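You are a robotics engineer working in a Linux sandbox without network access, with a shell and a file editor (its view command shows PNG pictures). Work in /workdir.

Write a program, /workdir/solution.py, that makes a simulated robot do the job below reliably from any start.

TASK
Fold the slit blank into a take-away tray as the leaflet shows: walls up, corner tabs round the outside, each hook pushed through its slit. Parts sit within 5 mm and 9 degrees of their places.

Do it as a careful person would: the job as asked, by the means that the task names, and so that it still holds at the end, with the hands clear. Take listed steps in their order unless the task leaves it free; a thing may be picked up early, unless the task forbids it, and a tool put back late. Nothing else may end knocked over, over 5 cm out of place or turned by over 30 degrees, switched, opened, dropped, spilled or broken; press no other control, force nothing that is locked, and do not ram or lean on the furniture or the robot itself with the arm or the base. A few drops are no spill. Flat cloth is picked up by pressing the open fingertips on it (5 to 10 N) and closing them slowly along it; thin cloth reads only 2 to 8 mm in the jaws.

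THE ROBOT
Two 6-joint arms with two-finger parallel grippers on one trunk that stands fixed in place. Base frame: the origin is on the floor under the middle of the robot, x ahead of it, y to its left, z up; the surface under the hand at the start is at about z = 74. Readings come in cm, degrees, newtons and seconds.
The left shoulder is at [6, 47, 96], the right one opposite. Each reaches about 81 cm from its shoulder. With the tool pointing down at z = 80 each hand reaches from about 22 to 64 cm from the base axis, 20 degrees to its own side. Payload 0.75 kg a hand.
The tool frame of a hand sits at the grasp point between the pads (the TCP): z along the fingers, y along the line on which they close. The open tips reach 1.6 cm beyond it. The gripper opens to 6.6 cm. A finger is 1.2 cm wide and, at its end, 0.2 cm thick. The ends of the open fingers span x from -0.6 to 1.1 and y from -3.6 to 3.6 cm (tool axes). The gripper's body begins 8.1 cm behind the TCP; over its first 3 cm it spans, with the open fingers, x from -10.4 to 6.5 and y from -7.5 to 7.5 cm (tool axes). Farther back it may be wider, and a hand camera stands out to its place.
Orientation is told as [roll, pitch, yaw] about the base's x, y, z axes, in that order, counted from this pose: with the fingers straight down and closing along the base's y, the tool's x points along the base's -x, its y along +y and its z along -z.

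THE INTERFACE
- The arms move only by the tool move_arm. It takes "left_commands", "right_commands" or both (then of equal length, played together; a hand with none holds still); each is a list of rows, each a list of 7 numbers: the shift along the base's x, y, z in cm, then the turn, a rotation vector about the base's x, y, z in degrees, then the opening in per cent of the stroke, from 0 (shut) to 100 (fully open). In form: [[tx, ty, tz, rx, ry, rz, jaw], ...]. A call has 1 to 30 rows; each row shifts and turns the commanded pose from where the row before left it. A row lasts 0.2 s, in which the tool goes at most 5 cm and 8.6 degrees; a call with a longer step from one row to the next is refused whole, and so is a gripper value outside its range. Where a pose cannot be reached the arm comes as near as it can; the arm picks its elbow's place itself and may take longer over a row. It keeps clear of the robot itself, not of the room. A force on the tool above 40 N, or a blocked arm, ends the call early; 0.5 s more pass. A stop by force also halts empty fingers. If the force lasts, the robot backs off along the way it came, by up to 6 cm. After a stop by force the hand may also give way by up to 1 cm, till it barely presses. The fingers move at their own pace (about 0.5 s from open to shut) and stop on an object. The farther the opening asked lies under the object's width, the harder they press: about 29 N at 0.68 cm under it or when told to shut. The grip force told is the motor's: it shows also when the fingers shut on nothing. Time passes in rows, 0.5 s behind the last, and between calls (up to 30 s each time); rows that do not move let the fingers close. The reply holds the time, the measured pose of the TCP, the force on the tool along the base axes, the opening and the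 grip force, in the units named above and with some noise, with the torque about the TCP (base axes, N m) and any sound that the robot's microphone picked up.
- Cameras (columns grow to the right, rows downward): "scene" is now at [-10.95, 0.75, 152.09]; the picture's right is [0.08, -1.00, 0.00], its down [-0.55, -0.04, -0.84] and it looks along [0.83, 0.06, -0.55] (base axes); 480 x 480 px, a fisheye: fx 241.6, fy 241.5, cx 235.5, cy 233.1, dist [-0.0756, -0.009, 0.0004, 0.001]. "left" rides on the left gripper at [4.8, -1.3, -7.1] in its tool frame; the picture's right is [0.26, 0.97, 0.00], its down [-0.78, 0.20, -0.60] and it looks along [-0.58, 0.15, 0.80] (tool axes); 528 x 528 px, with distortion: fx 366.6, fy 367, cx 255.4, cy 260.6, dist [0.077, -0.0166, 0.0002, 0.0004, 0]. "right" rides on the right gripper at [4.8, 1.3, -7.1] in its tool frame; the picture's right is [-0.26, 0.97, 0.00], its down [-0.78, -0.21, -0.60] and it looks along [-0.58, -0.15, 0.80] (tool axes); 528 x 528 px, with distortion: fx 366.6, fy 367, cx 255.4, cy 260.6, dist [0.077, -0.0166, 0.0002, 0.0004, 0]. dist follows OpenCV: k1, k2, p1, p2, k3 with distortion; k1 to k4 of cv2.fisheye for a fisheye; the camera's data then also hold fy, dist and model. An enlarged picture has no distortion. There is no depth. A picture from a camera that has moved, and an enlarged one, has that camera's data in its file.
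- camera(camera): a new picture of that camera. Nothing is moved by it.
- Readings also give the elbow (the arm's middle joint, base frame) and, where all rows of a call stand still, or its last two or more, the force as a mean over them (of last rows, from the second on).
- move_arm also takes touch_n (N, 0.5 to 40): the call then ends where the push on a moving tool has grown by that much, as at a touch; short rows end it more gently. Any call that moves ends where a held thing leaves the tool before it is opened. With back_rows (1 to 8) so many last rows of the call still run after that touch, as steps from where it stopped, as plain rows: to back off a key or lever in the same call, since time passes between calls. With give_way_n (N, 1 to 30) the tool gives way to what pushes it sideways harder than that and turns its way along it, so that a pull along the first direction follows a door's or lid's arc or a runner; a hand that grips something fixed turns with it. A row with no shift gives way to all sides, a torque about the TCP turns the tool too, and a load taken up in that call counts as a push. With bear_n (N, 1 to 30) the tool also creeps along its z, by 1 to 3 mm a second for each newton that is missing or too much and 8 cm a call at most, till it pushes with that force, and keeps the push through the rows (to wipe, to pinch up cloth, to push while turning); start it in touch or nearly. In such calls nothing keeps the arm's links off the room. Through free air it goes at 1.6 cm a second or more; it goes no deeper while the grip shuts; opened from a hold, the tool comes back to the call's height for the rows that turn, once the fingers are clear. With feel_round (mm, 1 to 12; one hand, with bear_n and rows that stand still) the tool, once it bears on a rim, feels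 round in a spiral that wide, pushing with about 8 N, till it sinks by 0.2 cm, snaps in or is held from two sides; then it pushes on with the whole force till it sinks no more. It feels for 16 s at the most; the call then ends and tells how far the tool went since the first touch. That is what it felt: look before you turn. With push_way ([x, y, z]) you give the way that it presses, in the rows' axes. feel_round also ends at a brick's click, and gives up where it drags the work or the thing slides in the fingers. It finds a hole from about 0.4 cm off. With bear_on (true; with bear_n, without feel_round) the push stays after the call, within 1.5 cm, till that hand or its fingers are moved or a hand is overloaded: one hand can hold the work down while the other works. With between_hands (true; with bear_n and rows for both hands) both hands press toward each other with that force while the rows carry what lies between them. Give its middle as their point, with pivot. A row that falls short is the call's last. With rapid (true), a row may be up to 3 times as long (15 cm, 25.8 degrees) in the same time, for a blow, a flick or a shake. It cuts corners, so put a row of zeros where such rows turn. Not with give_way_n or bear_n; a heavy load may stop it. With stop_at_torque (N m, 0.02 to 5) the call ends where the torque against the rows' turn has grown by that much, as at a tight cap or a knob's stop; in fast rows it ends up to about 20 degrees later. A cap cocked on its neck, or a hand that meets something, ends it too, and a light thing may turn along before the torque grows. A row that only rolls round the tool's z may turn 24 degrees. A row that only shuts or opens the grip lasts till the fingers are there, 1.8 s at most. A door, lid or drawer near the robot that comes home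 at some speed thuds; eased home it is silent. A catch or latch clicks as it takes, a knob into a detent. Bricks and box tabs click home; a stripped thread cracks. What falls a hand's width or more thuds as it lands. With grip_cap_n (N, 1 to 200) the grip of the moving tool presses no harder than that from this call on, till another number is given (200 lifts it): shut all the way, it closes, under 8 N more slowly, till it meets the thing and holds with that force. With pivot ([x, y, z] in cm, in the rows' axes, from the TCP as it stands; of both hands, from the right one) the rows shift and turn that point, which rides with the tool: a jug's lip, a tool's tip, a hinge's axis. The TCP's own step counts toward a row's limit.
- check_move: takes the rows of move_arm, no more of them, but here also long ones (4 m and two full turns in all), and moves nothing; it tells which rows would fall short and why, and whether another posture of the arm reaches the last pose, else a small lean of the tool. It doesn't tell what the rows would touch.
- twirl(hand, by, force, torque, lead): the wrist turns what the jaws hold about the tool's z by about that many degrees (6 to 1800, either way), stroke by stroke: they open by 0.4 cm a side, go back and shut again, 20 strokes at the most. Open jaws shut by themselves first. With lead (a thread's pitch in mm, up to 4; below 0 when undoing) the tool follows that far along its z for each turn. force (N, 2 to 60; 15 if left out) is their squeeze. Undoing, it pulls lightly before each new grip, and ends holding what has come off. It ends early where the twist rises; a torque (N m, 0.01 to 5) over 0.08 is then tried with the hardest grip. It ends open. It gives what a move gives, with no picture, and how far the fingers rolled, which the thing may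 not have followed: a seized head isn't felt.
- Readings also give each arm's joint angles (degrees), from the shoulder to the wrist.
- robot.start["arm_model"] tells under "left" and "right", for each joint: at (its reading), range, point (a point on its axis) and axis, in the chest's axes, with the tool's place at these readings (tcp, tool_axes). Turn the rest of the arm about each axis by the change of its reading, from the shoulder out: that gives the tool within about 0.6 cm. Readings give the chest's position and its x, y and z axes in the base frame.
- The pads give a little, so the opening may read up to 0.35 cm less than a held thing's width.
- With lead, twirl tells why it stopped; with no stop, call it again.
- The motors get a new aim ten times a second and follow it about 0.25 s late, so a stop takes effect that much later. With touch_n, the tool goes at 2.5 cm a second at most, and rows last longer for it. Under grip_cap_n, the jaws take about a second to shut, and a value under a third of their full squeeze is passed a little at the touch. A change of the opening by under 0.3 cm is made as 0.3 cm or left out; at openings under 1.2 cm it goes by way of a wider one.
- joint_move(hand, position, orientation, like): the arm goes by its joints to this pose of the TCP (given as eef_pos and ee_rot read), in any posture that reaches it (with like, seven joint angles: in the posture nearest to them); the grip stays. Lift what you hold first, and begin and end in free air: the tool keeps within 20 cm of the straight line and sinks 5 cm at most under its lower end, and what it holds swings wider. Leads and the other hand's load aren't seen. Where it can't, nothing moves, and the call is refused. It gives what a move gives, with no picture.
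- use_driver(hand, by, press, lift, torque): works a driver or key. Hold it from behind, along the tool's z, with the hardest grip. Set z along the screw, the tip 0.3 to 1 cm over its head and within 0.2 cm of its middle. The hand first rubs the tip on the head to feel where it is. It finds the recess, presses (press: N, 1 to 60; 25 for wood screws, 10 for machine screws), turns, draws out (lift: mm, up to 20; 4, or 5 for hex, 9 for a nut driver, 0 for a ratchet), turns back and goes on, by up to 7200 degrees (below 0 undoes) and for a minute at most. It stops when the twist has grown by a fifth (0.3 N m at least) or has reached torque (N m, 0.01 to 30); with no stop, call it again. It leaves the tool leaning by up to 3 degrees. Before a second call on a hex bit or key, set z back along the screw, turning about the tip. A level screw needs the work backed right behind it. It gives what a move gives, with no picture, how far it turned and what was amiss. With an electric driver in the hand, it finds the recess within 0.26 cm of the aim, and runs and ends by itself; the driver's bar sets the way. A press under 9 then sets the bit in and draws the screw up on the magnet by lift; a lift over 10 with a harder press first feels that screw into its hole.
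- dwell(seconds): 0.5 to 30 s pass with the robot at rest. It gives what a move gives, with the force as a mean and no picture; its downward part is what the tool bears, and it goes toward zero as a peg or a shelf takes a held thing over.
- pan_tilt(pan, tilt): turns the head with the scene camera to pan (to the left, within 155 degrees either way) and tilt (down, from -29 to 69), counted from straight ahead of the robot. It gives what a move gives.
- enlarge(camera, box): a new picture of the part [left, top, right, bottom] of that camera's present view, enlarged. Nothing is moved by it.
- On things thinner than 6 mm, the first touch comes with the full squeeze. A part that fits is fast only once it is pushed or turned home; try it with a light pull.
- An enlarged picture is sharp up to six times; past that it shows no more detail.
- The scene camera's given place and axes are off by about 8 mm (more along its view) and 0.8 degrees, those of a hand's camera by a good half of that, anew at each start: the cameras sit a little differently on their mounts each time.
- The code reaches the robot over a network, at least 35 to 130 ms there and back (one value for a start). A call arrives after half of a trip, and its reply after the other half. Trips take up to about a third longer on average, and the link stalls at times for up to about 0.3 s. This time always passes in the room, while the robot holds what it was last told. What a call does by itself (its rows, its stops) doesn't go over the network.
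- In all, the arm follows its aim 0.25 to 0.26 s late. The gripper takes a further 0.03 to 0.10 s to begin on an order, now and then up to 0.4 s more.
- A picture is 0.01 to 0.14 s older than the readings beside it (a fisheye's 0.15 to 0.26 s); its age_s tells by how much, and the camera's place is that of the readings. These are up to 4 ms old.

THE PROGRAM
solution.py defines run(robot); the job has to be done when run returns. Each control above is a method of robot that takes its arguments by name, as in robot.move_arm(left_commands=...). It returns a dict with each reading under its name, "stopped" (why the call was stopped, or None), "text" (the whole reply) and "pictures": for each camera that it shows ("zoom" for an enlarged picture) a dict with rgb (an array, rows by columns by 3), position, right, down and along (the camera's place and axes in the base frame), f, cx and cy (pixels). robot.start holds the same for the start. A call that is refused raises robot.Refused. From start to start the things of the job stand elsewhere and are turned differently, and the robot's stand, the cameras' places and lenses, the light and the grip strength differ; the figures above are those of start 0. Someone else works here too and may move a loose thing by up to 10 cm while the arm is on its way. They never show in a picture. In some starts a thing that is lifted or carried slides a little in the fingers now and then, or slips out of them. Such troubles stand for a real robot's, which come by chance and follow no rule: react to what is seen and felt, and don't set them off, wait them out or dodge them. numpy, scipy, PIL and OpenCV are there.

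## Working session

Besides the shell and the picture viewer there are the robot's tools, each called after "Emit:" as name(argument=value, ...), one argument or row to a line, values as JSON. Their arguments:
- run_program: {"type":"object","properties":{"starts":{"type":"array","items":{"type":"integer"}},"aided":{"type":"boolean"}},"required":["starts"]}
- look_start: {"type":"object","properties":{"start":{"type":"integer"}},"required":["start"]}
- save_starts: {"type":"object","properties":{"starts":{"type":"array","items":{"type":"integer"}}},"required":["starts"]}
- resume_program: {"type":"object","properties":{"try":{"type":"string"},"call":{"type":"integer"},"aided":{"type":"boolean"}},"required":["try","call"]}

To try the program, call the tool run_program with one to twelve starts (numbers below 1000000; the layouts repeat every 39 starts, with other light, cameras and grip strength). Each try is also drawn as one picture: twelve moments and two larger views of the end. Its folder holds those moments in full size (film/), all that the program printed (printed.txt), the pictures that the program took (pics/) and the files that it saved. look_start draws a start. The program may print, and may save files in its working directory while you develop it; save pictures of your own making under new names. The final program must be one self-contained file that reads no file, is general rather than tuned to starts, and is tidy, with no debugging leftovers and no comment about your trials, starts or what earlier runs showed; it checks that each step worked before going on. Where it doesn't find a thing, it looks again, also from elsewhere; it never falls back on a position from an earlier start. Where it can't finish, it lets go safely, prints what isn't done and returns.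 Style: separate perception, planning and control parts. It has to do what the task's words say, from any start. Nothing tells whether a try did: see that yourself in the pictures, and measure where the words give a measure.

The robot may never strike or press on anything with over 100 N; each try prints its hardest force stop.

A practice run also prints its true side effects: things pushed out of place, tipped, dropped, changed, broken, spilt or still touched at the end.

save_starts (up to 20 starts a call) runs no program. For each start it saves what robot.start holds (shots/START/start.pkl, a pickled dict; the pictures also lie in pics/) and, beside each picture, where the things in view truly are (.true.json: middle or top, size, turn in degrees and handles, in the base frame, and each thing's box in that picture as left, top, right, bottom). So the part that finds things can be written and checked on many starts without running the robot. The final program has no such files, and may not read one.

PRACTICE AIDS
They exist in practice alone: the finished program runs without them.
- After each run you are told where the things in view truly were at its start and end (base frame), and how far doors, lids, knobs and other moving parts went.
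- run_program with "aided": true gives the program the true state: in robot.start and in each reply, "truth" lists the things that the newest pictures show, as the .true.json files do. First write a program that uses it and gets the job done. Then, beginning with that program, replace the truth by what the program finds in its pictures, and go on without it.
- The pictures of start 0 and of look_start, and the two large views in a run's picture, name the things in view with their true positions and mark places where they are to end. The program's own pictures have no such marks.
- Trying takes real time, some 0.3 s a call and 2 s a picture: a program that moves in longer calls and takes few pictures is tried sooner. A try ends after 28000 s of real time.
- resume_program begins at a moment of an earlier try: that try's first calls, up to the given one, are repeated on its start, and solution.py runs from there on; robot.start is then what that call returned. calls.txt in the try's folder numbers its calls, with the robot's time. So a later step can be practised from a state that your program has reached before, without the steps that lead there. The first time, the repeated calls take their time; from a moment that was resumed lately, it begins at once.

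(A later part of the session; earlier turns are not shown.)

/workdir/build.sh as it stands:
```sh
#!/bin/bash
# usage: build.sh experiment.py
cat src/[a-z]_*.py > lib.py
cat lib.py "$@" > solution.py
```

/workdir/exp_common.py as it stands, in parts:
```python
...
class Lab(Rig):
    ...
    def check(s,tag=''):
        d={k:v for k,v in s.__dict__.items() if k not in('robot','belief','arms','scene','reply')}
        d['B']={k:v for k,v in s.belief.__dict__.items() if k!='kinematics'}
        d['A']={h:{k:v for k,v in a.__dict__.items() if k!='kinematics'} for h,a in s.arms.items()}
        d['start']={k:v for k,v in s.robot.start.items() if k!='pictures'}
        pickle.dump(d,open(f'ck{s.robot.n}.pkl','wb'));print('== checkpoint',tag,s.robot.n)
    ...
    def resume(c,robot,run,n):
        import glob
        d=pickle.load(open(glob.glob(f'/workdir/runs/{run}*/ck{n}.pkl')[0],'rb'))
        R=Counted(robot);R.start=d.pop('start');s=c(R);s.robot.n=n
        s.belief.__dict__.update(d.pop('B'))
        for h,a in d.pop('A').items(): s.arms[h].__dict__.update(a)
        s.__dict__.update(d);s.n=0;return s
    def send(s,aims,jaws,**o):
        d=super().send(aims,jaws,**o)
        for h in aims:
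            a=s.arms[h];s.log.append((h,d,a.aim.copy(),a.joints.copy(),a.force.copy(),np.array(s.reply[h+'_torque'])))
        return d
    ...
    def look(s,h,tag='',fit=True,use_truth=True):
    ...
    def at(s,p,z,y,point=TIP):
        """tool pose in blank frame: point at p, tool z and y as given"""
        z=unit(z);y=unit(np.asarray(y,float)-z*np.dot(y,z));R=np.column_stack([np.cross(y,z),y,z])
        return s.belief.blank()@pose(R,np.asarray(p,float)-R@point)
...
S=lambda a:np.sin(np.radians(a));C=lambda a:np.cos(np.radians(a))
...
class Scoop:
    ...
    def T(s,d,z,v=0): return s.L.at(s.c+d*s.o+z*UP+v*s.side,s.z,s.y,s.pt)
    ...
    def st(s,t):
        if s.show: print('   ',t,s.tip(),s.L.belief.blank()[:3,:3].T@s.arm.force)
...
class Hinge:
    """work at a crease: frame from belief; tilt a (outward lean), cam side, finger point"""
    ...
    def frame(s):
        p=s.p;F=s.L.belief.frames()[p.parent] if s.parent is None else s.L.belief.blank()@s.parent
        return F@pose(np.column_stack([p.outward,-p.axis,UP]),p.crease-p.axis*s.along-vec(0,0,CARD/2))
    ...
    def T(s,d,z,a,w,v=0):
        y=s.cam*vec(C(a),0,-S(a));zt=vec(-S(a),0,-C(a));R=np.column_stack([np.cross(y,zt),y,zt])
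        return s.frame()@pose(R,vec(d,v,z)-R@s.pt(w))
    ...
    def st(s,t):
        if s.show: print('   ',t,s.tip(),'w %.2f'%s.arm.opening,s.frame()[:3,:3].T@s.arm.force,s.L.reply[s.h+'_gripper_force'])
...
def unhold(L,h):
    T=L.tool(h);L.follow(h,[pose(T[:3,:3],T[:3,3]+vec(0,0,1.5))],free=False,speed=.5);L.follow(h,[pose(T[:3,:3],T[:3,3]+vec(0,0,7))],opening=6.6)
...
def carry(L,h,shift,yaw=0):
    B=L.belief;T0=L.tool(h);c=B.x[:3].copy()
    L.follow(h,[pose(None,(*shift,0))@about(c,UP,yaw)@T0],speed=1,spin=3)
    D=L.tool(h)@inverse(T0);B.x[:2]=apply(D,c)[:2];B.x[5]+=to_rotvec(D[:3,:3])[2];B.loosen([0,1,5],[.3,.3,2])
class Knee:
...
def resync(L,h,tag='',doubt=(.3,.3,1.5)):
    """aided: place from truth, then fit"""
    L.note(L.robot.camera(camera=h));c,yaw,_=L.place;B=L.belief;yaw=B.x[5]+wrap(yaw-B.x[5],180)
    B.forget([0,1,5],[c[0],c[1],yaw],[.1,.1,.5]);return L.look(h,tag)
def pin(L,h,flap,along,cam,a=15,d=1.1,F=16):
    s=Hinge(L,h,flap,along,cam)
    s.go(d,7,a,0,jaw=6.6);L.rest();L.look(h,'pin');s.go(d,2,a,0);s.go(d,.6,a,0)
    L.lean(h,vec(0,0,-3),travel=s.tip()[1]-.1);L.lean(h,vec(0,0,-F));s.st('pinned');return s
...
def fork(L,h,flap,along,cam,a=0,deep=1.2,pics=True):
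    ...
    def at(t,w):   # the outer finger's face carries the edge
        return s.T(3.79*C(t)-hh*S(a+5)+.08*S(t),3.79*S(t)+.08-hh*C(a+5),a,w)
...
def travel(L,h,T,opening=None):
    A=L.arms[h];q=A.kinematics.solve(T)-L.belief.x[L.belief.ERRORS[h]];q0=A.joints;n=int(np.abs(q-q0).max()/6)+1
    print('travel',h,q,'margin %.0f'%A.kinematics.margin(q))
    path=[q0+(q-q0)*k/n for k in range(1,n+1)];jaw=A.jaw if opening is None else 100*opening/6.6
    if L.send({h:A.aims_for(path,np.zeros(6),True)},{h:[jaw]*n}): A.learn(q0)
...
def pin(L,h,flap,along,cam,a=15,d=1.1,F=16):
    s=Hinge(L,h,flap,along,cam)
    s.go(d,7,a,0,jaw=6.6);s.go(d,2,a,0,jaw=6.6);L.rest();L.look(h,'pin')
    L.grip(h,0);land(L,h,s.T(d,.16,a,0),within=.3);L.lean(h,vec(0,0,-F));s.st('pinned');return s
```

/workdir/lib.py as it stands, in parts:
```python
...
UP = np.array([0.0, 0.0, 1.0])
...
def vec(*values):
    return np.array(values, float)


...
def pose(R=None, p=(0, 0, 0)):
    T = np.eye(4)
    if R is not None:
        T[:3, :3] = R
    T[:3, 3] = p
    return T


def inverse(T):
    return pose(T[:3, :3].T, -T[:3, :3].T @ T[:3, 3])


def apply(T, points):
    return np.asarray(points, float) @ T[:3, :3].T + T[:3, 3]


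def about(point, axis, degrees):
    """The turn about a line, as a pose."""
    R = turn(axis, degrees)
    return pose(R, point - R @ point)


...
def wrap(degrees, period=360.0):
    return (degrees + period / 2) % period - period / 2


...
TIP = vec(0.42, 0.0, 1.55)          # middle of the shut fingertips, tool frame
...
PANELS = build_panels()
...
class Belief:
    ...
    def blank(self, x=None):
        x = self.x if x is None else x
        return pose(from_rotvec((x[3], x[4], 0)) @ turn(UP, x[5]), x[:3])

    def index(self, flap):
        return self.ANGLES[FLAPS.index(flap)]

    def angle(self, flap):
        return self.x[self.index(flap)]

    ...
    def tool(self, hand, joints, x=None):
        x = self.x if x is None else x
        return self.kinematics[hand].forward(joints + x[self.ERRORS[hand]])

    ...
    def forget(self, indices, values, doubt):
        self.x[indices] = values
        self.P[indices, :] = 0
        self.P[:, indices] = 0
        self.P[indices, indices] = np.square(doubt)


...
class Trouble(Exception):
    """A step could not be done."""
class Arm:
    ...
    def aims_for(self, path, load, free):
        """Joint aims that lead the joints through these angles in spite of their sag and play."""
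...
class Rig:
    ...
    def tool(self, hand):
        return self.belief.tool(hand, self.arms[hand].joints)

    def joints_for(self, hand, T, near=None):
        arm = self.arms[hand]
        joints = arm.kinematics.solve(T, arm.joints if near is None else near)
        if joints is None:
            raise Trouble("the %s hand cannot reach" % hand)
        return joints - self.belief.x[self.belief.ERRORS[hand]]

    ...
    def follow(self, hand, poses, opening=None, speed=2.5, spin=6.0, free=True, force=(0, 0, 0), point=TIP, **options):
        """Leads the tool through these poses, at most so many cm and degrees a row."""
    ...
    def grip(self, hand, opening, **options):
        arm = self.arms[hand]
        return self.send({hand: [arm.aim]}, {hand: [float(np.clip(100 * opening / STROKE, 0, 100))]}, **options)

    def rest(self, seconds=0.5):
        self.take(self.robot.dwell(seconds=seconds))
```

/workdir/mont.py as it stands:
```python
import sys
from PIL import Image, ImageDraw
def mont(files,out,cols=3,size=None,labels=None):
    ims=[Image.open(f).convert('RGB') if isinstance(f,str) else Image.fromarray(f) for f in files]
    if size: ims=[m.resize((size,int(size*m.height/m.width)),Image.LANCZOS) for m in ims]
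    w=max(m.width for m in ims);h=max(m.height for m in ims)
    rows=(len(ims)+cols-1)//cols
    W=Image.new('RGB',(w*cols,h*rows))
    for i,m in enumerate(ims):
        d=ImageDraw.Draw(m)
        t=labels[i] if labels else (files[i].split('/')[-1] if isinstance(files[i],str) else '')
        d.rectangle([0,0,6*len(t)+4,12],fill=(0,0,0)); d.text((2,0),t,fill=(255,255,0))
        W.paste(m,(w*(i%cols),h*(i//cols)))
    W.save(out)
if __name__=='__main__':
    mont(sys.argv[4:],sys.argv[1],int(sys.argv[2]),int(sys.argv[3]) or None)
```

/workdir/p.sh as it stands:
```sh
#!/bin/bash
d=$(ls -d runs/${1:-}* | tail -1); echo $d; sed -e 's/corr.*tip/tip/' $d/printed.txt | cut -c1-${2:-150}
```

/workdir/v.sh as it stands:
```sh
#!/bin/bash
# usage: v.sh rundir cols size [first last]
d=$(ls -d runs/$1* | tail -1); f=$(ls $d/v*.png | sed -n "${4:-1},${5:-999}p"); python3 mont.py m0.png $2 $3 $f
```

```bash
cd /workdir; ./p.sh "" 170 | head -12
```

```text
runs/041_start2
travel right [ 57.59  23.19 102.58   0.52  53.1  -39.97] margin 47
 right 184 0.90 tip [16.6  -9.89  2.29]  ([35.2, 4.2, 74.1], -80.0, 0)
 right 125 0.74 tip [16.99 -9.49  1.14]  ([35.2, 4.2, 74.1], -80.0, 0)
    land 1 [-0.02 -0.03  0.  ]
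    down [17.05 -9.43 -0.24] w 3.08 [ 1.96 -2.17  5.4 ] 0.2
    shut [17.08 -9.53 -0.25] w 2.81 [ 2.59 -3.8   6.  ] 4.8
== checkpoint pinched 25
pin left 194 0.95 tip [-16.14  -4.57   2.33]  ([35.1, 4.2, 74.1], -80.0, 0)
    land 0 [-0.03 -0.18  0.  ]
    pinned [ 0.58  0.61 -0.15] w 0.00 [ 0.06 -0.21 24.3 ] 19.7
== checkpoint pinned 34
```

```bash
cd /workdir; ./v.sh 041 3 440 3 8
```

```text
(no output)
```

View /workdir/m0.png

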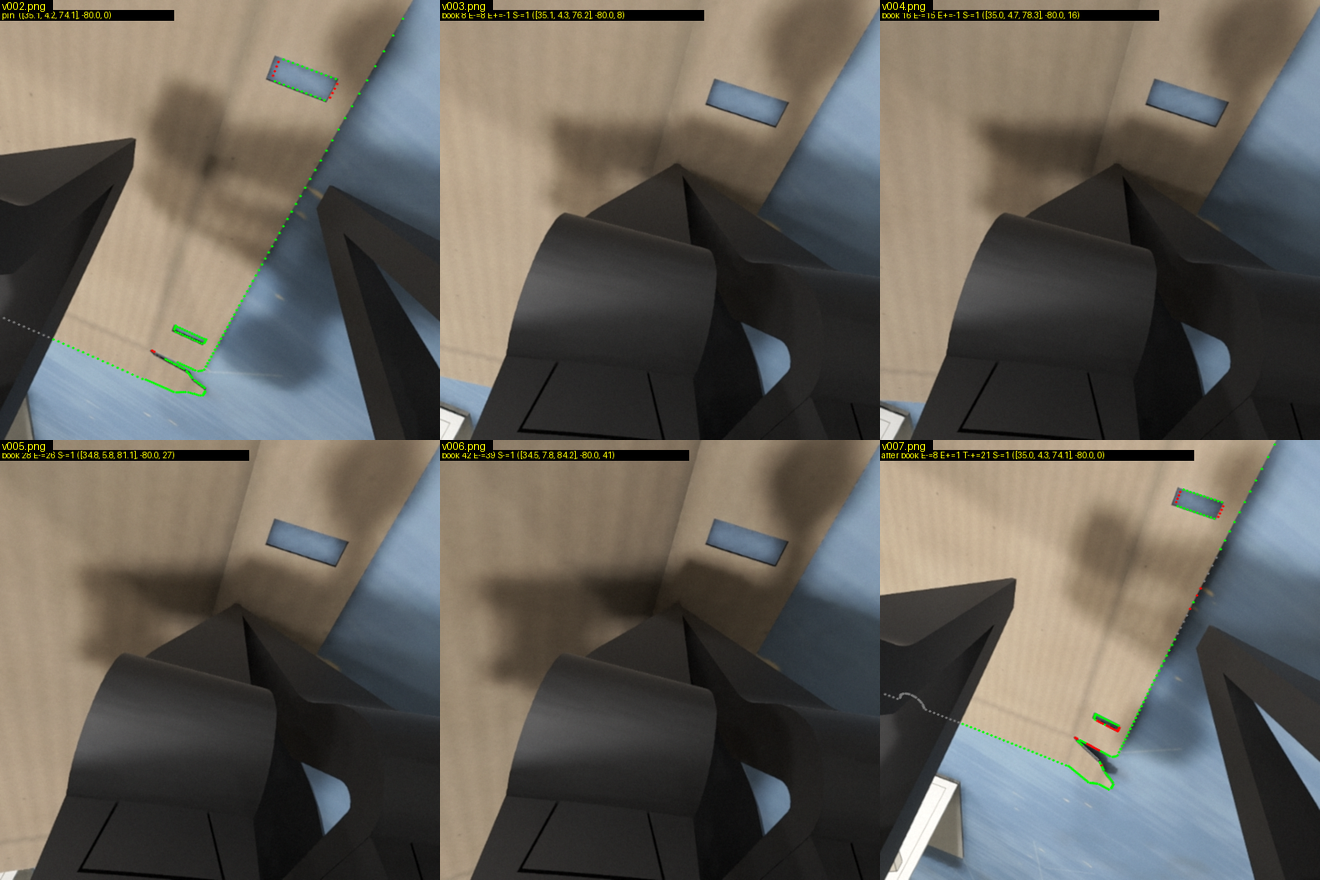

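```bash
cd /workdir; cat >> exp_common.py <<'E'
def book(L,h,flap,tops,follow=0,pics=True,other=None,least=None,step=1.5,back=0,dwell=3):
    A=L.arms[h];T0=L.tool(h);p=PANELS[flap];B=L.belief.blank();c=apply(B,p.crease);ax=-B[:3,:3]@p.axis;tip=apply(T0,TIP);t0=0;A.goal=A.joints.copy()
    def P(t):
        q=apply(about(c,ax,t),tip);return about(q,ax,t*follow)@pose(None,q-tip)@T0
    ok=True
    for t1 in tops:
        ts=np.linspace(t0,t1,int(abs(t1-t0)/step)+2)[1:]
        if t0==0: ts=np.r_[.2,.4,.7,1,ts[ts>1]]
        ok=L.follow(h,[P(t) for t in ts],free=False,force=vec(0,0,.7));t0=t1;st(L,h,'to %d'%t1)
        if pics: L.look(other,'book %d'%t1,fit=False)
        if not ok or (least and A.opening<least): break
    L.rest(dwell);T=L.tool(other);L.follow(other,[T@pose(None,(0,0,-1))],free=False,speed=.3);L.follow(other,[T@pose(None,(0,0,-7))],opening=6.6)
    L.follow(h,[P(t) for t in np.linspace(t0,back,int(t0/3)+2)[1:]],free=False);st(L,h,'back')
    return ok
E
cat > e15.py <<'E'
def run(robot):
    L=Lab.resume(robot,'041',34)
    ok=book(L,'right',('end',-1),(25,46),follow=.3,other='left',least=2.2,back=1)
    L.grip('right',3.2,grip_cap_n=200);unhold(L,'right')
    L.belief.forget(L.belief.ERRORS['left'],0,L.belief.JOINT_DOUBT)
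    L.follow('left',[L.at((-17,9,4),-UP,(0,1,0))]);L.rest();resync(L,'left','after book');L.check('booked')
    if L.belief.angle(('end',-1))>10:
        fork(L,'left',('end',-1),0,1,a=20);L.check('forked')
E
./build.sh exp_common.py e15.py
```

```text
(no output)
```

Emit:
resume_program(
  try="041_start2",
  call=34,
  aided=true,
)

```text
start 2: the program ran to its end; ended at 85 s after 26 calls; force stops 0; side effects: hooked tray left is still touched; picture: runs/042_start2/film.png
truly, at the start (base frame, cm): slit tray blank middle [35.3, 4.4, 74.1], turned -80.0 degrees; slit tray blank right end wall middle [38.3, -12.2, 74.1], turned to 0.0 degrees (shut 90.0, open 0.0); slit tray blank front right corner tab middle [25.5, -14.4, 74.1], turned to 0.0 degrees (shut 90.0, open 0.0); slit tray blank left end wall middle [32.4, 21.1, 74.1], turned to 0.0 degrees (shut 90.0, open 0.0); slit tray blank front side wall middle [22.8, 2.2, 74.1], turned to 0.0 degrees (shut 90.0, open 0.0); slit tray blank back left corner tab middle [45.1, 23.3, 74.1], turned to 0.0 degrees (shut 90.0, open 0.0); slit tray blank back right corner tab middle [51.0, -9.9, 74.1], turned to 0.0 degrees (shut 90.0, open 0.0); slit tray blank back left hook middle [44.7, 25.4, 74.1], turned to 0.0 degrees (shut 90.0, open 0.0); slit tray blank back right hook middle [51.4, -12.0, 74.1], turned to 0.0 degrees (shut 90.0, open 0.0); slit tray blank back side wall middle [47.9, 6.7, 74.1], turned to 0.0 degrees (shut 90.0, open 0.0); tray leaflet middle [72.1, -5.3, 87.3], turned -78.0 degrees
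truly, at the end (base frame, cm): slit tray blank middle [35.6, 2.9, 74.3], turned -80.0 degrees; slit tray blank left end wall middle [32.8, 18.9, 76.0], turned to 52.3 degrees (shut 90.0, open 0.0); slit tray blank front right corner tab middle [25.7, -15.8, 74.2], turned to 0.8 degrees (shut 90.0, open 0.0); slit tray blank front right hook middle [26.1, -18.0, 74.2], turned to -0.0 degrees (shut 90.0, open 0.0); slit tray blank right end wall middle [38.5, -13.8, 74.1], turned to 1.0 degrees (shut 90.0, open 0.0); slit tray blank back left corner tab middle [45.5, 21.6, 75.1], turned to 23.1 degrees (shut 90.0, open 0.0); slit tray blank front left hook middle [19.8, 19.0, 76.4], turned to 0.8 degrees (shut 90.0, open 0.0); slit tray blank front left corner tab middle [20.1, 17.1, 75.3], turned to 30.9 degrees (shut 90.0, open 0.0); slit tray blank front side wall middle [23.0, 0.8, 74.3], turned to 1.3 degrees (shut 90.0, open 0.0); slit tray blank back side wall middle [48.2, 5.1, 74.3], turned to 0.3 degrees (shut 90.0, open 0.0); tray leaflet middle [72.1, -5.3, 87.3], turned -78.0 degrees
truly, parts that move: slit tray blank right end wall turns from 90 (shut) to 0 (open) degrees: 0 at the start, -1.2 to 3.3 on the way, 1 at the end; slit tray blank front right corner tab turns from 90 (shut) to 0 (open) degrees: 0 at the start, 0 to 0.8 on the way, 0.8 at the end; slit tray blank left end wall turns from 90 (shut) to 0 (open) degrees: 0 at the start, 0 to 52.3 on the way, 52.3 at the end; slit tray blank front side wall turns from 90 (shut) to 0 (open) degrees: 0 at the start, 0 to 1.4 on the way, 1.3 at the end; slit tray blank back left corner tab turns from 90 (shut) to 0 (open) degrees: 0 at the start, 0 to 25.1 on the way, 23.1 at the end; slit tray blank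 back right corner tab turns from 90 (shut) to 0 (open) degrees: 0 at the start, 0 to 0 on the way, -0 at the end; slit tray blank back left hook turns from 90 (shut) to 0 (open) degrees: 0 at the start, 0 to 1.5 on the way, 1.5 at the end; slit tray blank back right hook turns from 90 (shut) to 0 (open) degrees: 0 at the start, 0 to 0 on the way, -0 at the end
    to 25 [14.01 -9.57 13.39] w 2.81 [ 0.73 -1.65 -6.6 ] 5.1
book 25 E-=24 E+=-1 S-=1 ([34.9, 5.5, 80.5], -80.0, 25)
    to 46 [ 7.47 -9.59 22.82] w 2.81 [13.59 -8.77 -4.4 ] 5.4
book 46 E-=43 S-=1 ([34.4, 8.6, 84.9], -80.0, 45)
    back [17.15 -9.4   0.25] w 2.81 [-2.3   1.92  3.1 ] 5.1
after book left 294 0.89 corr [ 0.09 -0.33 -0.13 -1.95 -0.31  0.9 ] tip [-16.91   9.36   3.88] H-+=2 T-+=23 E-=22 E+=1 S-=1 ([35.1, 4.1, 74.1], -80.0, 0)
== checkpoint booked 49
fork left 116 0.70 corr [ 0.15 -0.04  0.04 -0.05  0.   -0.12] tip [-16.87   0.14   6.95] E-=22 E+=1 H-+=2 T-+=23 S-=1 ([35.1, 4.1, 74.1], -80.0, 0)
    beside [4.19 0.31 0.04] w 4.97 [5.1  4.79 3.6 ] 0.1
    caught [2.96 0.31 0.  ] w 1.76 [-2.58 -1.98  3.9 ] 0.0
caught E-=19 H-+=2 E+=1 T-+=23 S-=1 ([35.3, 3.4, 74.1], -80.0, 0)
CUT stopped in row 4 (left hand): the held thing left the tool; the commanded pose is now the measured one []
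    forked [ 2.12  1.82 -0.07] w 0.76 [ 0.1   0.59 -1.6 ] 2.0
forked E-=28 T+-=1 E+=1 S-=1 ([35.3, 3.2, 74.4], -80.0, 1)
    forked [ 0.83  2.97 -0.4 ] w 0.22 [ 1.33  1.19 -7.3 ] 25.9
forked E-=52 T+-=1 E+=1 S-=1 ([35.6, 2.9, 74.3], -80.0, 1)
== checkpoint forked 60
```

```bash
cd /workdir; ./v.sh 042 3 440 3 8
```

```text
(no output)
```

View /workdir/m0.png

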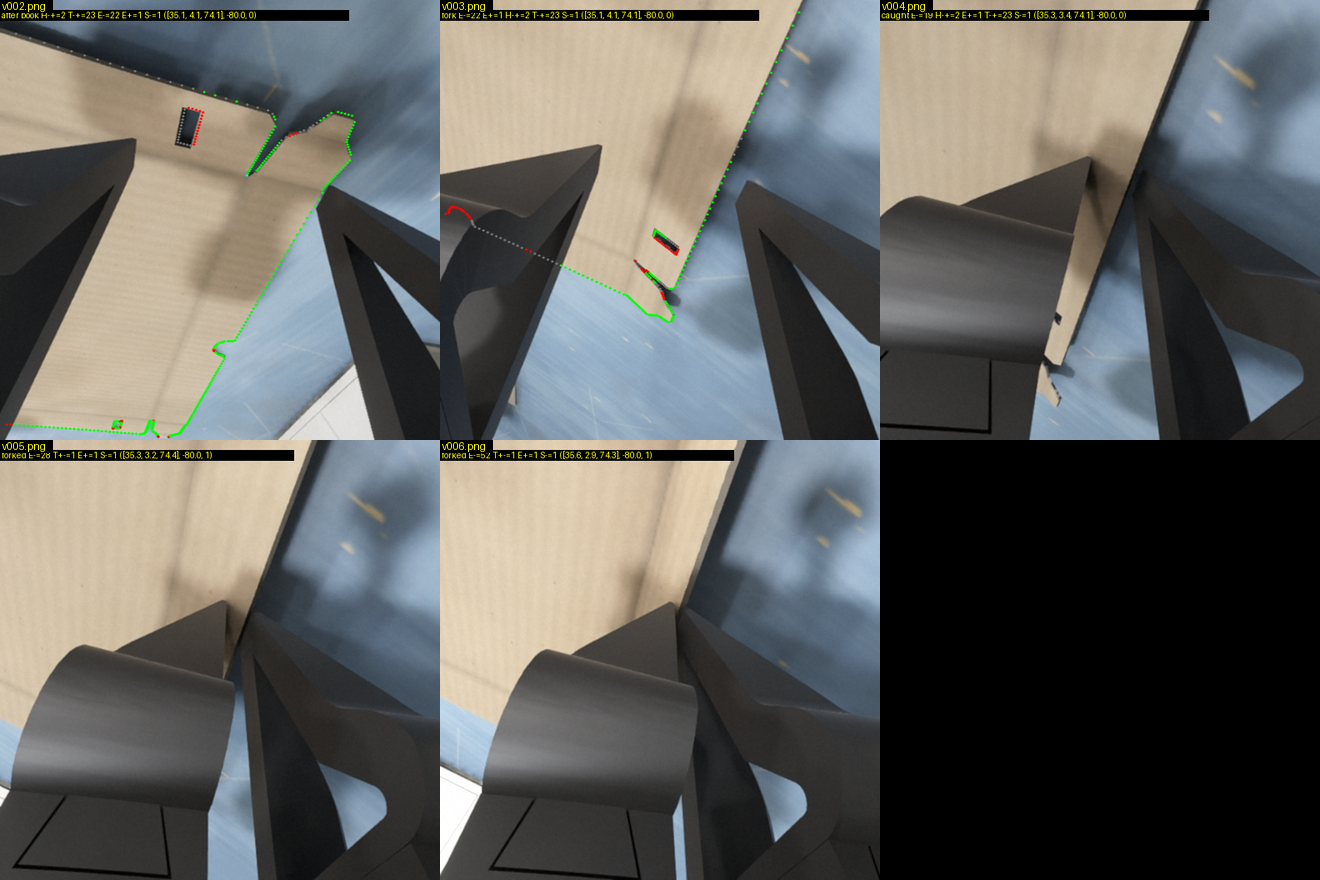

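```bash
cd /workdir; cat >> exp_common.py <<'E'
def truth_place(L,h,tag=''):
    L.look(h,tag,fit=False);c,yaw,_=L.place;B=L.belief;yaw=B.x[5]+wrap(yaw-B.x[5],180)
    B.forget([0,1,5],[c[0],c[1],yaw],[.1,.1,.5])
    for f,a in L.new.items(): B.forget([B.index(f)],a,.5)
def regrip(L,h,flap,along,cam,zt=1.7):
    s=Hinge(L,h,flap,along,cam);p=apply(inverse(s.frame())@L.tool(h),TIP)
    L.follow(h,[s.T(.05,max(p[2],2.9),0,0)],free=False,speed=.3,spin=3);L.rest(2);s.st('upright')
    L.grip(h,1.3);L.follow(h,[s.T(.2,zt,0,0)],speed=.4);L.grip(h,0);s.st('regripped');return s
E
cat > e16.py <<'E'
def run(robot):
    L=Lab.resume(robot,'042',60);truth_place(L,'left')
    regrip(L,'left',('end',-1),0,1);truth_place(L,'left','regripped');L.check('regripped')
    carry(L,'left',(0,-4));truth_place(L,'left','carried')
    travel(L,'right',L.at((16,0,8),-UP,(1,0,0)))
    pin(L,'right',('end',1),-4,1);L.check('pinned')
    book(L,'left',('end',1),(48,),follow=0,other='right',back=0);truth_place(L,'right','booked');L.check('booked')
    travel(L,'right',L.at((8,-12,8),-UP,(0,-1,0)))
    pin(L,'right',('side',-1),8,1,a=0);L.check('pinned')
    book(L,'left',('side',-1),(20,46),follow=1,other='right',back=0);truth_place(L,'right','booked');L.check('booked')
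E
./build.sh exp_common.py e16.py
```

```text
(no output)
```

Emit:
resume_program(
  try="042_start2",
  call=60,
  aided=true,
)

```text
start 2: the program ran to its end; ended at 161 s after 46 calls; force stops 0; side effects: none; picture: runs/043_start2/film.png
truly, at the start (base frame, cm): slit tray blank middle [35.3, 4.4, 74.1], turned -80.0 degrees; slit tray blank right end wall middle [38.3, -12.2, 74.1], turned to 0.0 degrees (shut 90.0, open 0.0); slit tray blank front right corner tab middle [25.5, -14.4, 74.1], turned to 0.0 degrees (shut 90.0, open 0.0); slit tray blank left end wall middle [32.4, 21.1, 74.1], turned to 0.0 degrees (shut 90.0, open 0.0); slit tray blank front side wall middle [22.8, 2.2, 74.1], turned to 0.0 degrees (shut 90.0, open 0.0); slit tray blank back left corner tab middle [45.1, 23.3, 74.1], turned to 0.0 degrees (shut 90.0, open 0.0); slit tray blank back right corner tab middle [51.0, -9.9, 74.1], turned to 0.0 degrees (shut 90.0, open 0.0); slit tray blank back left hook middle [44.7, 25.4, 74.1], turned to 0.0 degrees (shut 90.0, open 0.0); slit tray blank back right hook middle [51.4, -12.0, 74.1], turned to 0.0 degrees (shut 90.0, open 0.0); slit tray blank back side wall middle [47.9, 6.7, 74.1], turned to 0.0 degrees (shut 90.0, open 0.0); tray leaflet middle [72.1, -5.3, 87.3], turned -78.0 degrees
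truly, at the end (base frame, cm): slit tray blank middle [36.1, 0.9, 74.1], turned -80.0 degrees; slit tray blank left end wall middle [33.2, 17.3, 75.2], turned to 36.6 degrees (shut 90.0, open 0.0); slit tray blank front side wall middle [23.5, -1.3, 74.1], turned to -0.0 degrees (shut 90.0, open 0.0); slit tray blank front right corner tab middle [26.4, -17.9, 74.1], turned to 0.8 degrees (shut 90.0, open 0.0); slit tray blank front left corner tab middle [20.5, 15.0, 74.9], turned to 30.9 degrees (shut 90.0, open 0.0); slit tray blank front left hook middle [20.2, 16.9, 76.0], turned to 0.8 degrees (shut 90.0, open 0.0); slit tray blank right end wall middle [39.1, -15.8, 74.1], turned to 0.0 degrees (shut 90.0, open 0.0); slit tray blank back side wall middle [48.7, 3.2, 74.1], turned to 0.3 degrees (shut 90.0, open 0.0); tray leaflet middle [72.1, -5.3, 87.3], turned -78.0 degrees
truly, parts that move: slit tray blank right end wall turns from 90 (shut) to 0 (open) degrees: 0 at the start, -1.2 to 3.3 on the way, 0 at the end; slit tray blank front right corner tab turns from 90 (shut) to 0 (open) degrees: 0 at the start, 0 to 0.8 on the way, 0.8 at the end; slit tray blank left end wall turns from 90 (shut) to 0 (open) degrees: 0 at the start, 0 to 84.4 on the way, 36.6 at the end; slit tray blank front side wall turns from 90 (shut) to 0 (open) degrees: 0 at the start, 0 to 1.4 on the way, -0 at the end; slit tray blank back left corner tab turns from 90 (shut) to 0 (open) degrees: 0 at the start, 0 to 0 on the way, 0 at the end; slit tray blank back right corner tab turns from 90 (shut) to 0 (open) degrees: 0 at the start, 0 to 0 on the way, 0 at the end; slit tray blank back left hook turns from 90 (shut) to 0 (open) degrees: 0 at the start, 0 to 0 on the way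, 0 at the end; slit tray blank back right hook turns from 90 (shut) to 0 (open) degrees: 0 at the start, 0 to 0 on the way, 0 at the end
    upright [-0.13  3.53 -0.37] w 0.13 [8.25 5.35 2.4 ] 26.0
    regripped [-0.14  2.07 -0.18] w 0.00 [-2.78 -1.95  3.4 ] 19.2
regripped E-=37 T+-=1 E+=1 S-=1 ([36.3, 1.2, 74.1], -80.0, 0)
== checkpoint regripped 67
carried E-=37 T+-=1 E+=1 S-=1 ([36.3, 1.2, 74.1], -80.0, 0)
travel right [  44.88   29.32   91.53   -0.88   58.88 -140.54] margin 34
pin right 164 0.90 corr [-0.49 -0.28 -0.02 -0.54 -0.57  0.39] tip [16.49 -4.53  1.6 ] E-=37 E+=1 T+-=1 S-=1 ([36.3, 1.2, 74.1], -80.0, 0)
    land 0 [0.03 0.   0.  ]
    pinned [1.08 0.   0.12] w 0.00 [ 2.97 -4.39 21.6 ] 18.9
== checkpoint pinned 79
    to 48 [-1.9  -0.67 22.28] w 0.00 [-17.15  -6.67  -5.8 ] 18.7
book 48 T+-=1 S-=1 E-=37 ([36.3, 1.2, 74.1], -80.0, 0)
    back [-12.52  -0.65   2.43] w 0.00 [1.86 1.29 3.7 ] 19.0
booked E-=37 T+-=1 S-=1 ([36.2, 1.0, 74.1], -80.0, 0)
== checkpoint booked 87
travel right [ 62.49  25.61  97.99   0.1   56.41 -33.09] margin 44
pin right 90 0.92 corr [ 0.32  0.14  0.18 -0.11 -0.2  -0.32] tip [  7.97 -11.72   2.03] E-=37 S-=1 T+-=1 T--=31 ([36.2, 1.0, 74.1], -80.0, 0)
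    land 0 [0.04 0.03 0.  ]
    pinned [ 0.97  0.13 -0.11] w 0.00 [ 2.01  5.03 22.2 ] 20.3
== checkpoint pinned 97
    to 20 [-12.43  -1.73   6.01] w 0.00 [10.98  2.93 -5.3 ] 19.5
book 20 E-=37 T+-=1 ([36.2, 1.0, 74.1], -80.0, 0)
    to 46 [-12.59  -5.14   9.34] w 0.00 [0.92 1.16 2.9 ] 18.9
book 46 T+-=1 E-=37 ([36.2, 1.0, 74.1], -80.0, 0)
    back [-12.61  -0.33   2.51] w 0.00 [-8.48 -4.9   2.3 ] 18.9
booked E-=37 T+-=1 T--=31 H--=1 ([36.1, 0.9, 74.1], -80.0, 0)
== checkpoint booked 106
```

```bash
cd /workdir; ./p.sh "" 170 | head -14; ./v.sh 043 4 350
```

```text
runs/043_start2
    upright [-0.13  3.53 -0.37] w 0.13 [8.25 5.35 2.4 ] 26.0
    regripped [-0.14  2.07 -0.18] w 0.00 [-2.78 -1.95  3.4 ] 19.2
regripped E-=37 T+-=1 E+=1 S-=1 ([36.3, 1.2, 74.1], -80.0, 0)
== checkpoint regripped 67
carried E-=37 T+-=1 E+=1 S-=1 ([36.3, 1.2, 74.1], -80.0, 0)
travel right [  44.88   29.32   91.53   -0.88   58.88 -140.54] margin 34
pin right 164 0.90 tip [16.49 -4.53  1.6 ] E-=37 E+=1 T+-=1 S-=1 ([36.3, 1.2, 74.1], -80.0, 0)
    land 0 [0.03 0.   0.  ]
    pinned [1.08 0.   0.12] w 0.00 [ 2.97 -4.39 21.6 ] 18.9
== checkpoint pinned 79
    to 48 [-1.9  -0.67 22.28] w 0.00 [-17.15  -6.67  -5.8 ] 18.7
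book 48 T+-=1 S-=1 E-=37 ([36.3, 1.2, 74.1], -80.0, 0)
    back [-12.52  -0.65   2.43] w 0.00 [1.86 1.29 3.7 ] 19.0
```

View /workdir/m0.png

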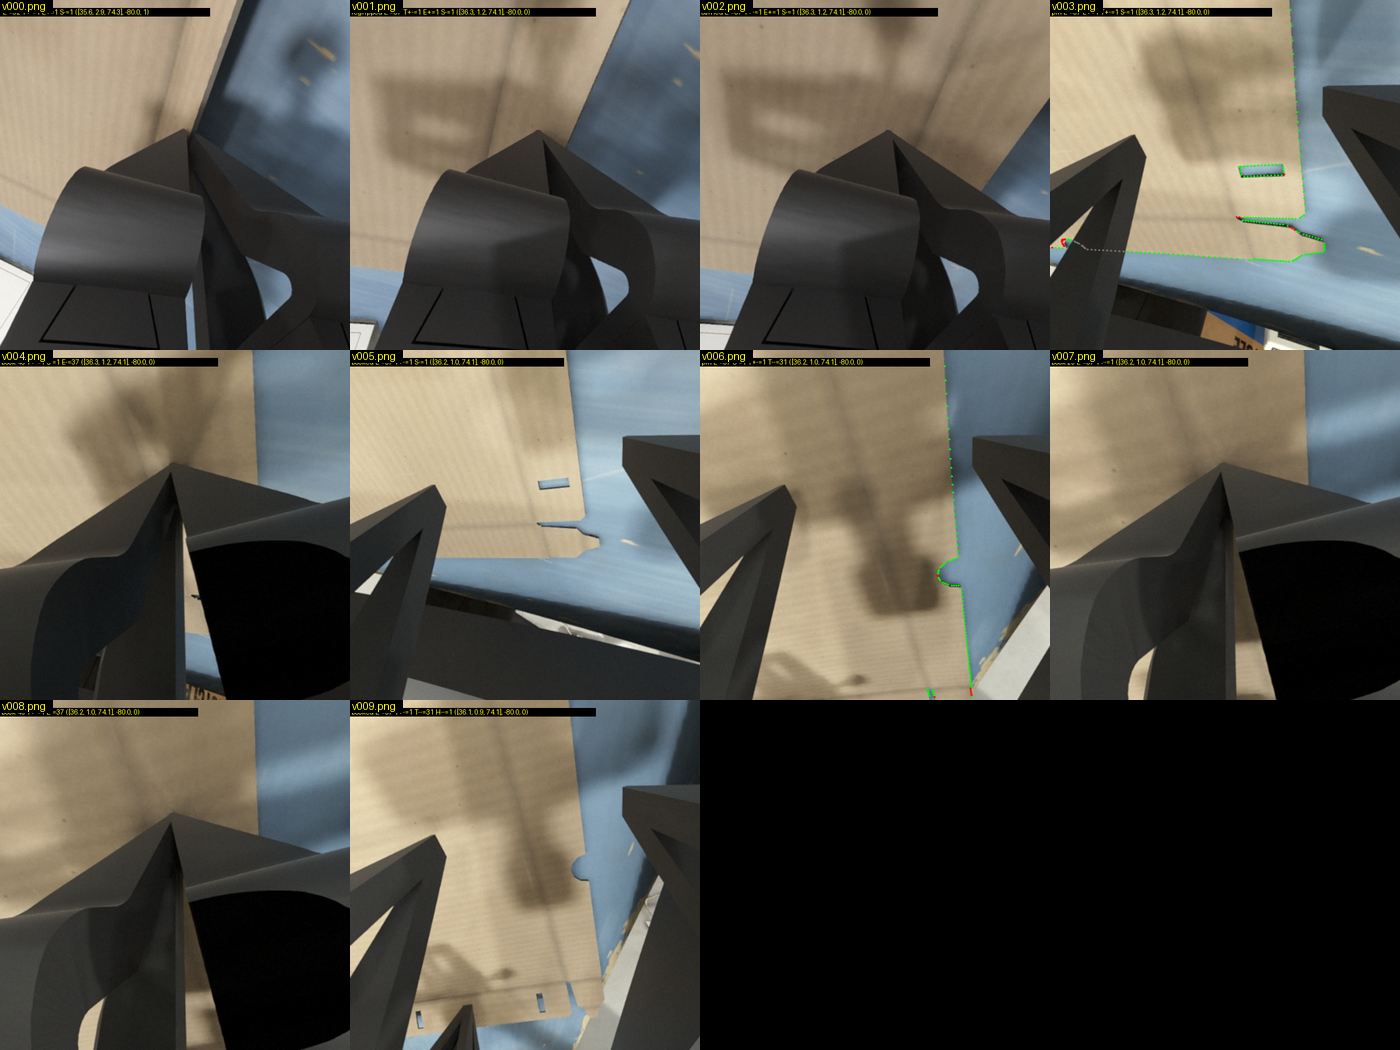

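```bash
cd /workdir; cat >> exp_common.py <<'E'
def vclamp(L,h,flap,along,cam,zf=1.7,pics=False,look=True):
    s=Hinge(L,h,flap,along,cam);A=s.arm;t0=L.belief.angle(flap)
    if look:
        L.follow(h,[s.T(3.79*C(t0)*.6,6,0,0)],opening=6.6);L.rest();L.look(h,'clamp');t0=L.belief.angle(flap)
    zE=lambda t:3.79*S(t)+.08
    z0=float(np.clip(zE(t0)-1.6,.15,zf));h0=zE(t0)-z0
    def state(t):
        z=min(zf,zE(t)-h0);inner=(z-.08)/np.tan(np.radians(t))-.08/S(t);outer=3.79*C(t)+.08*S(t)-.094*(zE(t)-z)
        return (inner+outer)/2,z,outer-inner
    d,z,w=state(t0);w0=min(6.6,max(w,0)+1.6);print('    clamp from %.0f'%t0,d,z,w)
    L.follow(h,[s.T(d,zE(t0)+1,0,0)],opening=w0);L.follow(h,[s.T(d,z+.4,0,0)]);L.follow(h,[s.T(d,z,0,0)]);s.st('beside')
    ts=np.linspace(t0,max(t0,84),10);path=[];q=None;jaws=[]
    for t in ts:
        d,z,w=state(t);q=L.joints_for(h,s.T(d,z,0,0),q);path.append(q);jaws.append(100*w/6.6 if w>.5 else 0)
    aims=A.aims_for(path,np.zeros(6),False)
    for i,j in ((0,1),(1,4),(4,7),(7,10)) if pics else ((0,1),(1,10)):
        L.send({h:aims[i:j]},{h:jaws[i:j]});s.st('closing')
        if pics: L.look(h,'closing',fit=False)
    if A.opening<.05 or A.opening>.4: raise Trouble('no clamp')
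    return s
E
cat > e16.py <<'E'
def run(robot):
    L=Lab.resume(robot,'042',49)
    vclamp(L,'left',('end',-1),0,1,pics=True);truth_place(L,'left','clamped');L.check('clamped')
    carry(L,'left',(0,-3));truth_place(L,'left','carried')
    travel(L,'right',L.at((16,0,8),-UP,(1,0,0)))
    pin(L,'right',('end',1),-4,1);L.check('pinned')
    book(L,'left',('end',1),(48,),follow=0,other='right',back=0);truth_place(L,'right','booked');L.check('booked')
    travel(L,'right',L.at((8,-12,8),-UP,(0,-1,0)))
    pin(L,'right',('side',-1),8,1,a=0);L.check('pinned')
    book(L,'left',('side',-1),(20,46),follow=1,other='right',back=0);truth_place(L,'right','booked');L.check('booked')
E
./build.sh exp_common.py e16.py
```

```text
(no output)
```

Emit:
resume_program(
  try="042_start2",
  call=49,
  aided=true,
)

```text
start 2: the program ran to its end; ended at 152 s after 54 calls; force stops 0; side effects: hooked tray left is still touched; picture: runs/044_start2/film.png
truly, at the start (base frame, cm): slit tray blank middle [35.3, 4.4, 74.1], turned -80.0 degrees; slit tray blank right end wall middle [38.3, -12.2, 74.1], turned to 0.0 degrees (shut 90.0, open 0.0); slit tray blank front right corner tab middle [25.5, -14.4, 74.1], turned to 0.0 degrees (shut 90.0, open 0.0); slit tray blank left end wall middle [32.4, 21.1, 74.1], turned to 0.0 degrees (shut 90.0, open 0.0); slit tray blank front side wall middle [22.8, 2.2, 74.1], turned to 0.0 degrees (shut 90.0, open 0.0); slit tray blank back left corner tab middle [45.1, 23.3, 74.1], turned to 0.0 degrees (shut 90.0, open 0.0); slit tray blank back right corner tab middle [51.0, -9.9, 74.1], turned to 0.0 degrees (shut 90.0, open 0.0); slit tray blank back left hook middle [44.7, 25.4, 74.1], turned to 0.0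 degrees (shut 90.0, open 0.0); slit tray blank back right hook middle [51.4, -12.0, 74.1], turned to 0.0 degrees (shut 90.0, open 0.0); slit tray blank back side wall middle [47.9, 6.7, 74.1], turned to 0.0 degrees (shut 90.0, open 0.0); tray leaflet middle [72.1, -5.3, 87.3], turned -78.0 degrees
truly, at the end (base frame, cm): slit tray blank middle [35.2, 0.4, 74.1], turned -80.0 degrees; slit tray blank left end wall middle [32.6, 15.3, 76.0], turned to 87.6 degrees (shut 90.0, open 0.0); slit tray blank front side wall middle [22.8, -1.8, 74.7], turned to 17.5 degrees (shut 90.0, open 0.0); slit tray blank front right corner tab middle [25.8, -18.2, 75.3], turned to 24.1 degrees (shut 90.0, open 0.0); slit tray blank front left hook middle [19.9, 16.4, 76.5], turned to 0.8 degrees (shut 90.0, open 0.0); slit tray blank front left corner tab middle [19.9, 14.5, 75.5], turned to 30.9 degrees (shut 90.0, open 0.0); slit tray blank right end wall middle [38.2, -16.1, 74.8], turned to 22.3 degrees (shut 90.0, open 0.0); slit tray blank back side wall middle [47.8, 2.7, 74.2], turned to 1.4 degrees (shut 90.0, open 0.0); tray leaflet middle [72.1, -5.3, 87.3], turned -78.0 degrees
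truly, parts that move: slit tray blank right end wall turns from 90 (shut) to 0 (open) degrees: 0 at the start, -1.2 to 45.4 on the way, 22.3 at the end; slit tray blank front right corner tab turns from 90 (shut) to 0 (open) degrees: 0 at the start, 0 to 48.9 on the way, 24.1 at the end; slit tray blank left end wall turns from 90 (shut) to 0 (open) degrees: 0 at the start, 0 to 88.6 on the way, 87.6 at the end; slit tray blank front side wall turns from 90 (shut) to 0 (open) degrees: 0 at the start, 0 to 35.9 on the way, 17.5 at the end; slit tray blank back left corner tab turns from 90 (shut) to 0 (open) degrees: 0 at the start, 0 to 23.3 on the way, 23.1 at the end; slit tray blank back right corner tab turns from 90 (shut) to 0 (open) degrees: 0 at the start, 0 to 0 on the way, -0 at the end; slit tray blank back left hook turns from 90 (shut) to 0 (open) degrees: 0 at the start, 0 to 1.5 on the way, 1.5 at the end; slit tray blank back right hook turns from 90 (shut) to 0 (open) degrees: 0 at the start, 0 to 0 on the way, -0 at the end
clamp left 100 0.86 corr [ 0.15  0.03  0.05  0.2  -0.1  -0.04] tip [-17.13   0.17   6.1 ] E-=22 E+=1 H-+=2 T-+=23 S-=1 ([35.1, 4.1, 74.1], -80.0, 0)
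    clamp from 22 1.6909604593310155 0.1499999999999999 3.462712174058427
    beside [ 4.37  0.21 -0.06] w 5.02 [1.96 0.77 8.7 ] 0.1
    closing [ 3.58  0.2  -0.05] w 3.55 [2.43 1.7  8.8 ] 2.3
closing E-=23 E+=1 T-+=23 H-+=2 S-=1 ([35.0, 4.4, 74.1], -80.0, 0)
    closing [ 2.62  1.25 -0.08] w 1.66 [ 0.68  1.   -6.  ] 4.9
closing E-=44 E+=1 H-+=2 T-+=23 S-=1 ([35.1, 4.2, 74.2], -80.0, 0)
    closing [ 1.59  1.72 -0.09] w 0.97 [8.69 4.36 4.9 ] 5.6
closing E-=58 E+=1 H-+=2 S-=1 ([35.2, 3.9, 74.1], -80.0, 0)
    closing [-0.16  2.01 -0.1 ] w 0.11 [8.42 5.73 9.3 ] 25.9
closing E-=88 E+=1 S-=1 ([35.2, 4.0, 74.1], -80.0, 0)
clamped E-=89 E+=1 S-=1 ([35.2, 4.0, 74.1], -80.0, 0)
== checkpoint clamped 64
carried E-=88 E+=1 S-=1 ([35.4, 1.0, 74.1], -80.0, 0)
travel right [  45.51   28.06   93.77   -0.88   57.9  -139.91] margin 35
pin right 165 0.90 corr [-0.51 -0.24 -0.02 -0.5  -0.57  0.27] tip [16.35 -4.71  1.9 ] E-=88 E+=1 S-=1 ([35.4, 0.9, 74.1], -80.0, 0)
    land 0 [0.04 0.05 0.  ]
    pinned [1.06 0.03 0.06] w 0.00 [ 1.25 -2.66 19.3 ] 19.9
== checkpoint pinned 76
    to 48 [-4.3   0.75 24.42] w 0.22 [-22.53  -7.73   7.1 ] 26.0
book 48 E-=49 E+=45 T+-=49 S-=1 ([36.6, -4.2, 85.4], -81.0, 48)
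    back [-14.67  -0.12   2.  ] w 0.11 [1.14 0.1  5.6 ] 25.6
booked E-=88 E+=23 H+-=2 T+-=25 S-=1 ([35.3, 0.7, 74.1], -79.0, 0)
== checkpoint booked 84
travel right [ 62.99  24.44 100.03   0.03  55.61 -33.65] margin 46
pin right 91 0.88 corr [ 0.33  0.08  0.12 -0.04 -0.27  0.27] tip [  8.   -11.68   2.09] E-=88 S-=1 T+-=25 T--=31 E+=23 ([35.4, 0.6, 74.1], -80.0, 0)
    land 0 [0.02 0.06 0.  ]
CUT None ["right hand out of reach, approached as far as the arm can: row 1 (row 1: the arm would meet the robot's body; short by 0.4 cm and 0.0 degrees)"]
    pinned [ 0.87  0.47 -0.29] w 0.00 [-2.01 -1.96  3.1 ] 20.2
== checkpoint pinned 94
    to 20 [-14.81  -1.04   5.69] w 0.11 [10.23  3.94 -5.8 ] 26.6
book 20 E-=88 S-=11 T+-=25 E+=23 ([34.7, 0.4, 77.9], -79.0, 18)
    to 46 [-14.95  -4.46   9.32] w 0.11 [0.3  1.57 0.2 ] 26.2
book 46 E-=88 S-=36 T+-=24 E+=22 ([32.2, 0.1, 82.0], -79.0, 43)
    back [-14.77   0.23   2.02] w 0.13 [-8.24 -4.73  3.9 ] 25.5
booked E-=88 S-=18 T+-=24 H--=1 T--=31 E+=22 S+=1 ([35.2, 0.4, 74.1], -80.0, 0)
== checkpoint booked 103
```

```bash
cd /workdir; ./p.sh "" 170 | head -14
```

```text
runs/044_start2
clamp left 100 0.86 tip [-17.13   0.17   6.1 ] E-=22 E+=1 H-+=2 T-+=23 S-=1 ([35.1, 4.1, 74.1], -80.0, 0)
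    clamp from 22 1.6909604593310155 0.1499999999999999 3.462712174058427
    beside [ 4.37  0.21 -0.06] w 5.02 [1.96 0.77 8.7 ] 0.1
    closing [ 3.58  0.2  -0.05] w 3.55 [2.43 1.7  8.8 ] 2.3
closing E-=23 E+=1 T-+=23 H-+=2 S-=1 ([35.0, 4.4, 74.1], -80.0, 0)
    closing [ 2.62  1.25 -0.08] w 1.66 [ 0.68  1.   -6.  ] 4.9
closing E-=44 E+=1 H-+=2 T-+=23 S-=1 ([35.1, 4.2, 74.2], -80.0, 0)
    closing [ 1.59  1.72 -0.09] w 0.97 [8.69 4.36 4.9 ] 5.6
closing E-=58 E+=1 H-+=2 S-=1 ([35.2, 3.9, 74.1], -80.0, 0)
    closing [-0.16  2.01 -0.1 ] w 0.11 [8.42 5.73 9.3 ] 25.9
closing E-=88 E+=1 S-=1 ([35.2, 4.0, 74.1], -80.0, 0)
clamped E-=89 E+=1 S-=1 ([35.2, 4.0, 74.1], -80.0, 0)
== checkpoint clamped 64
```

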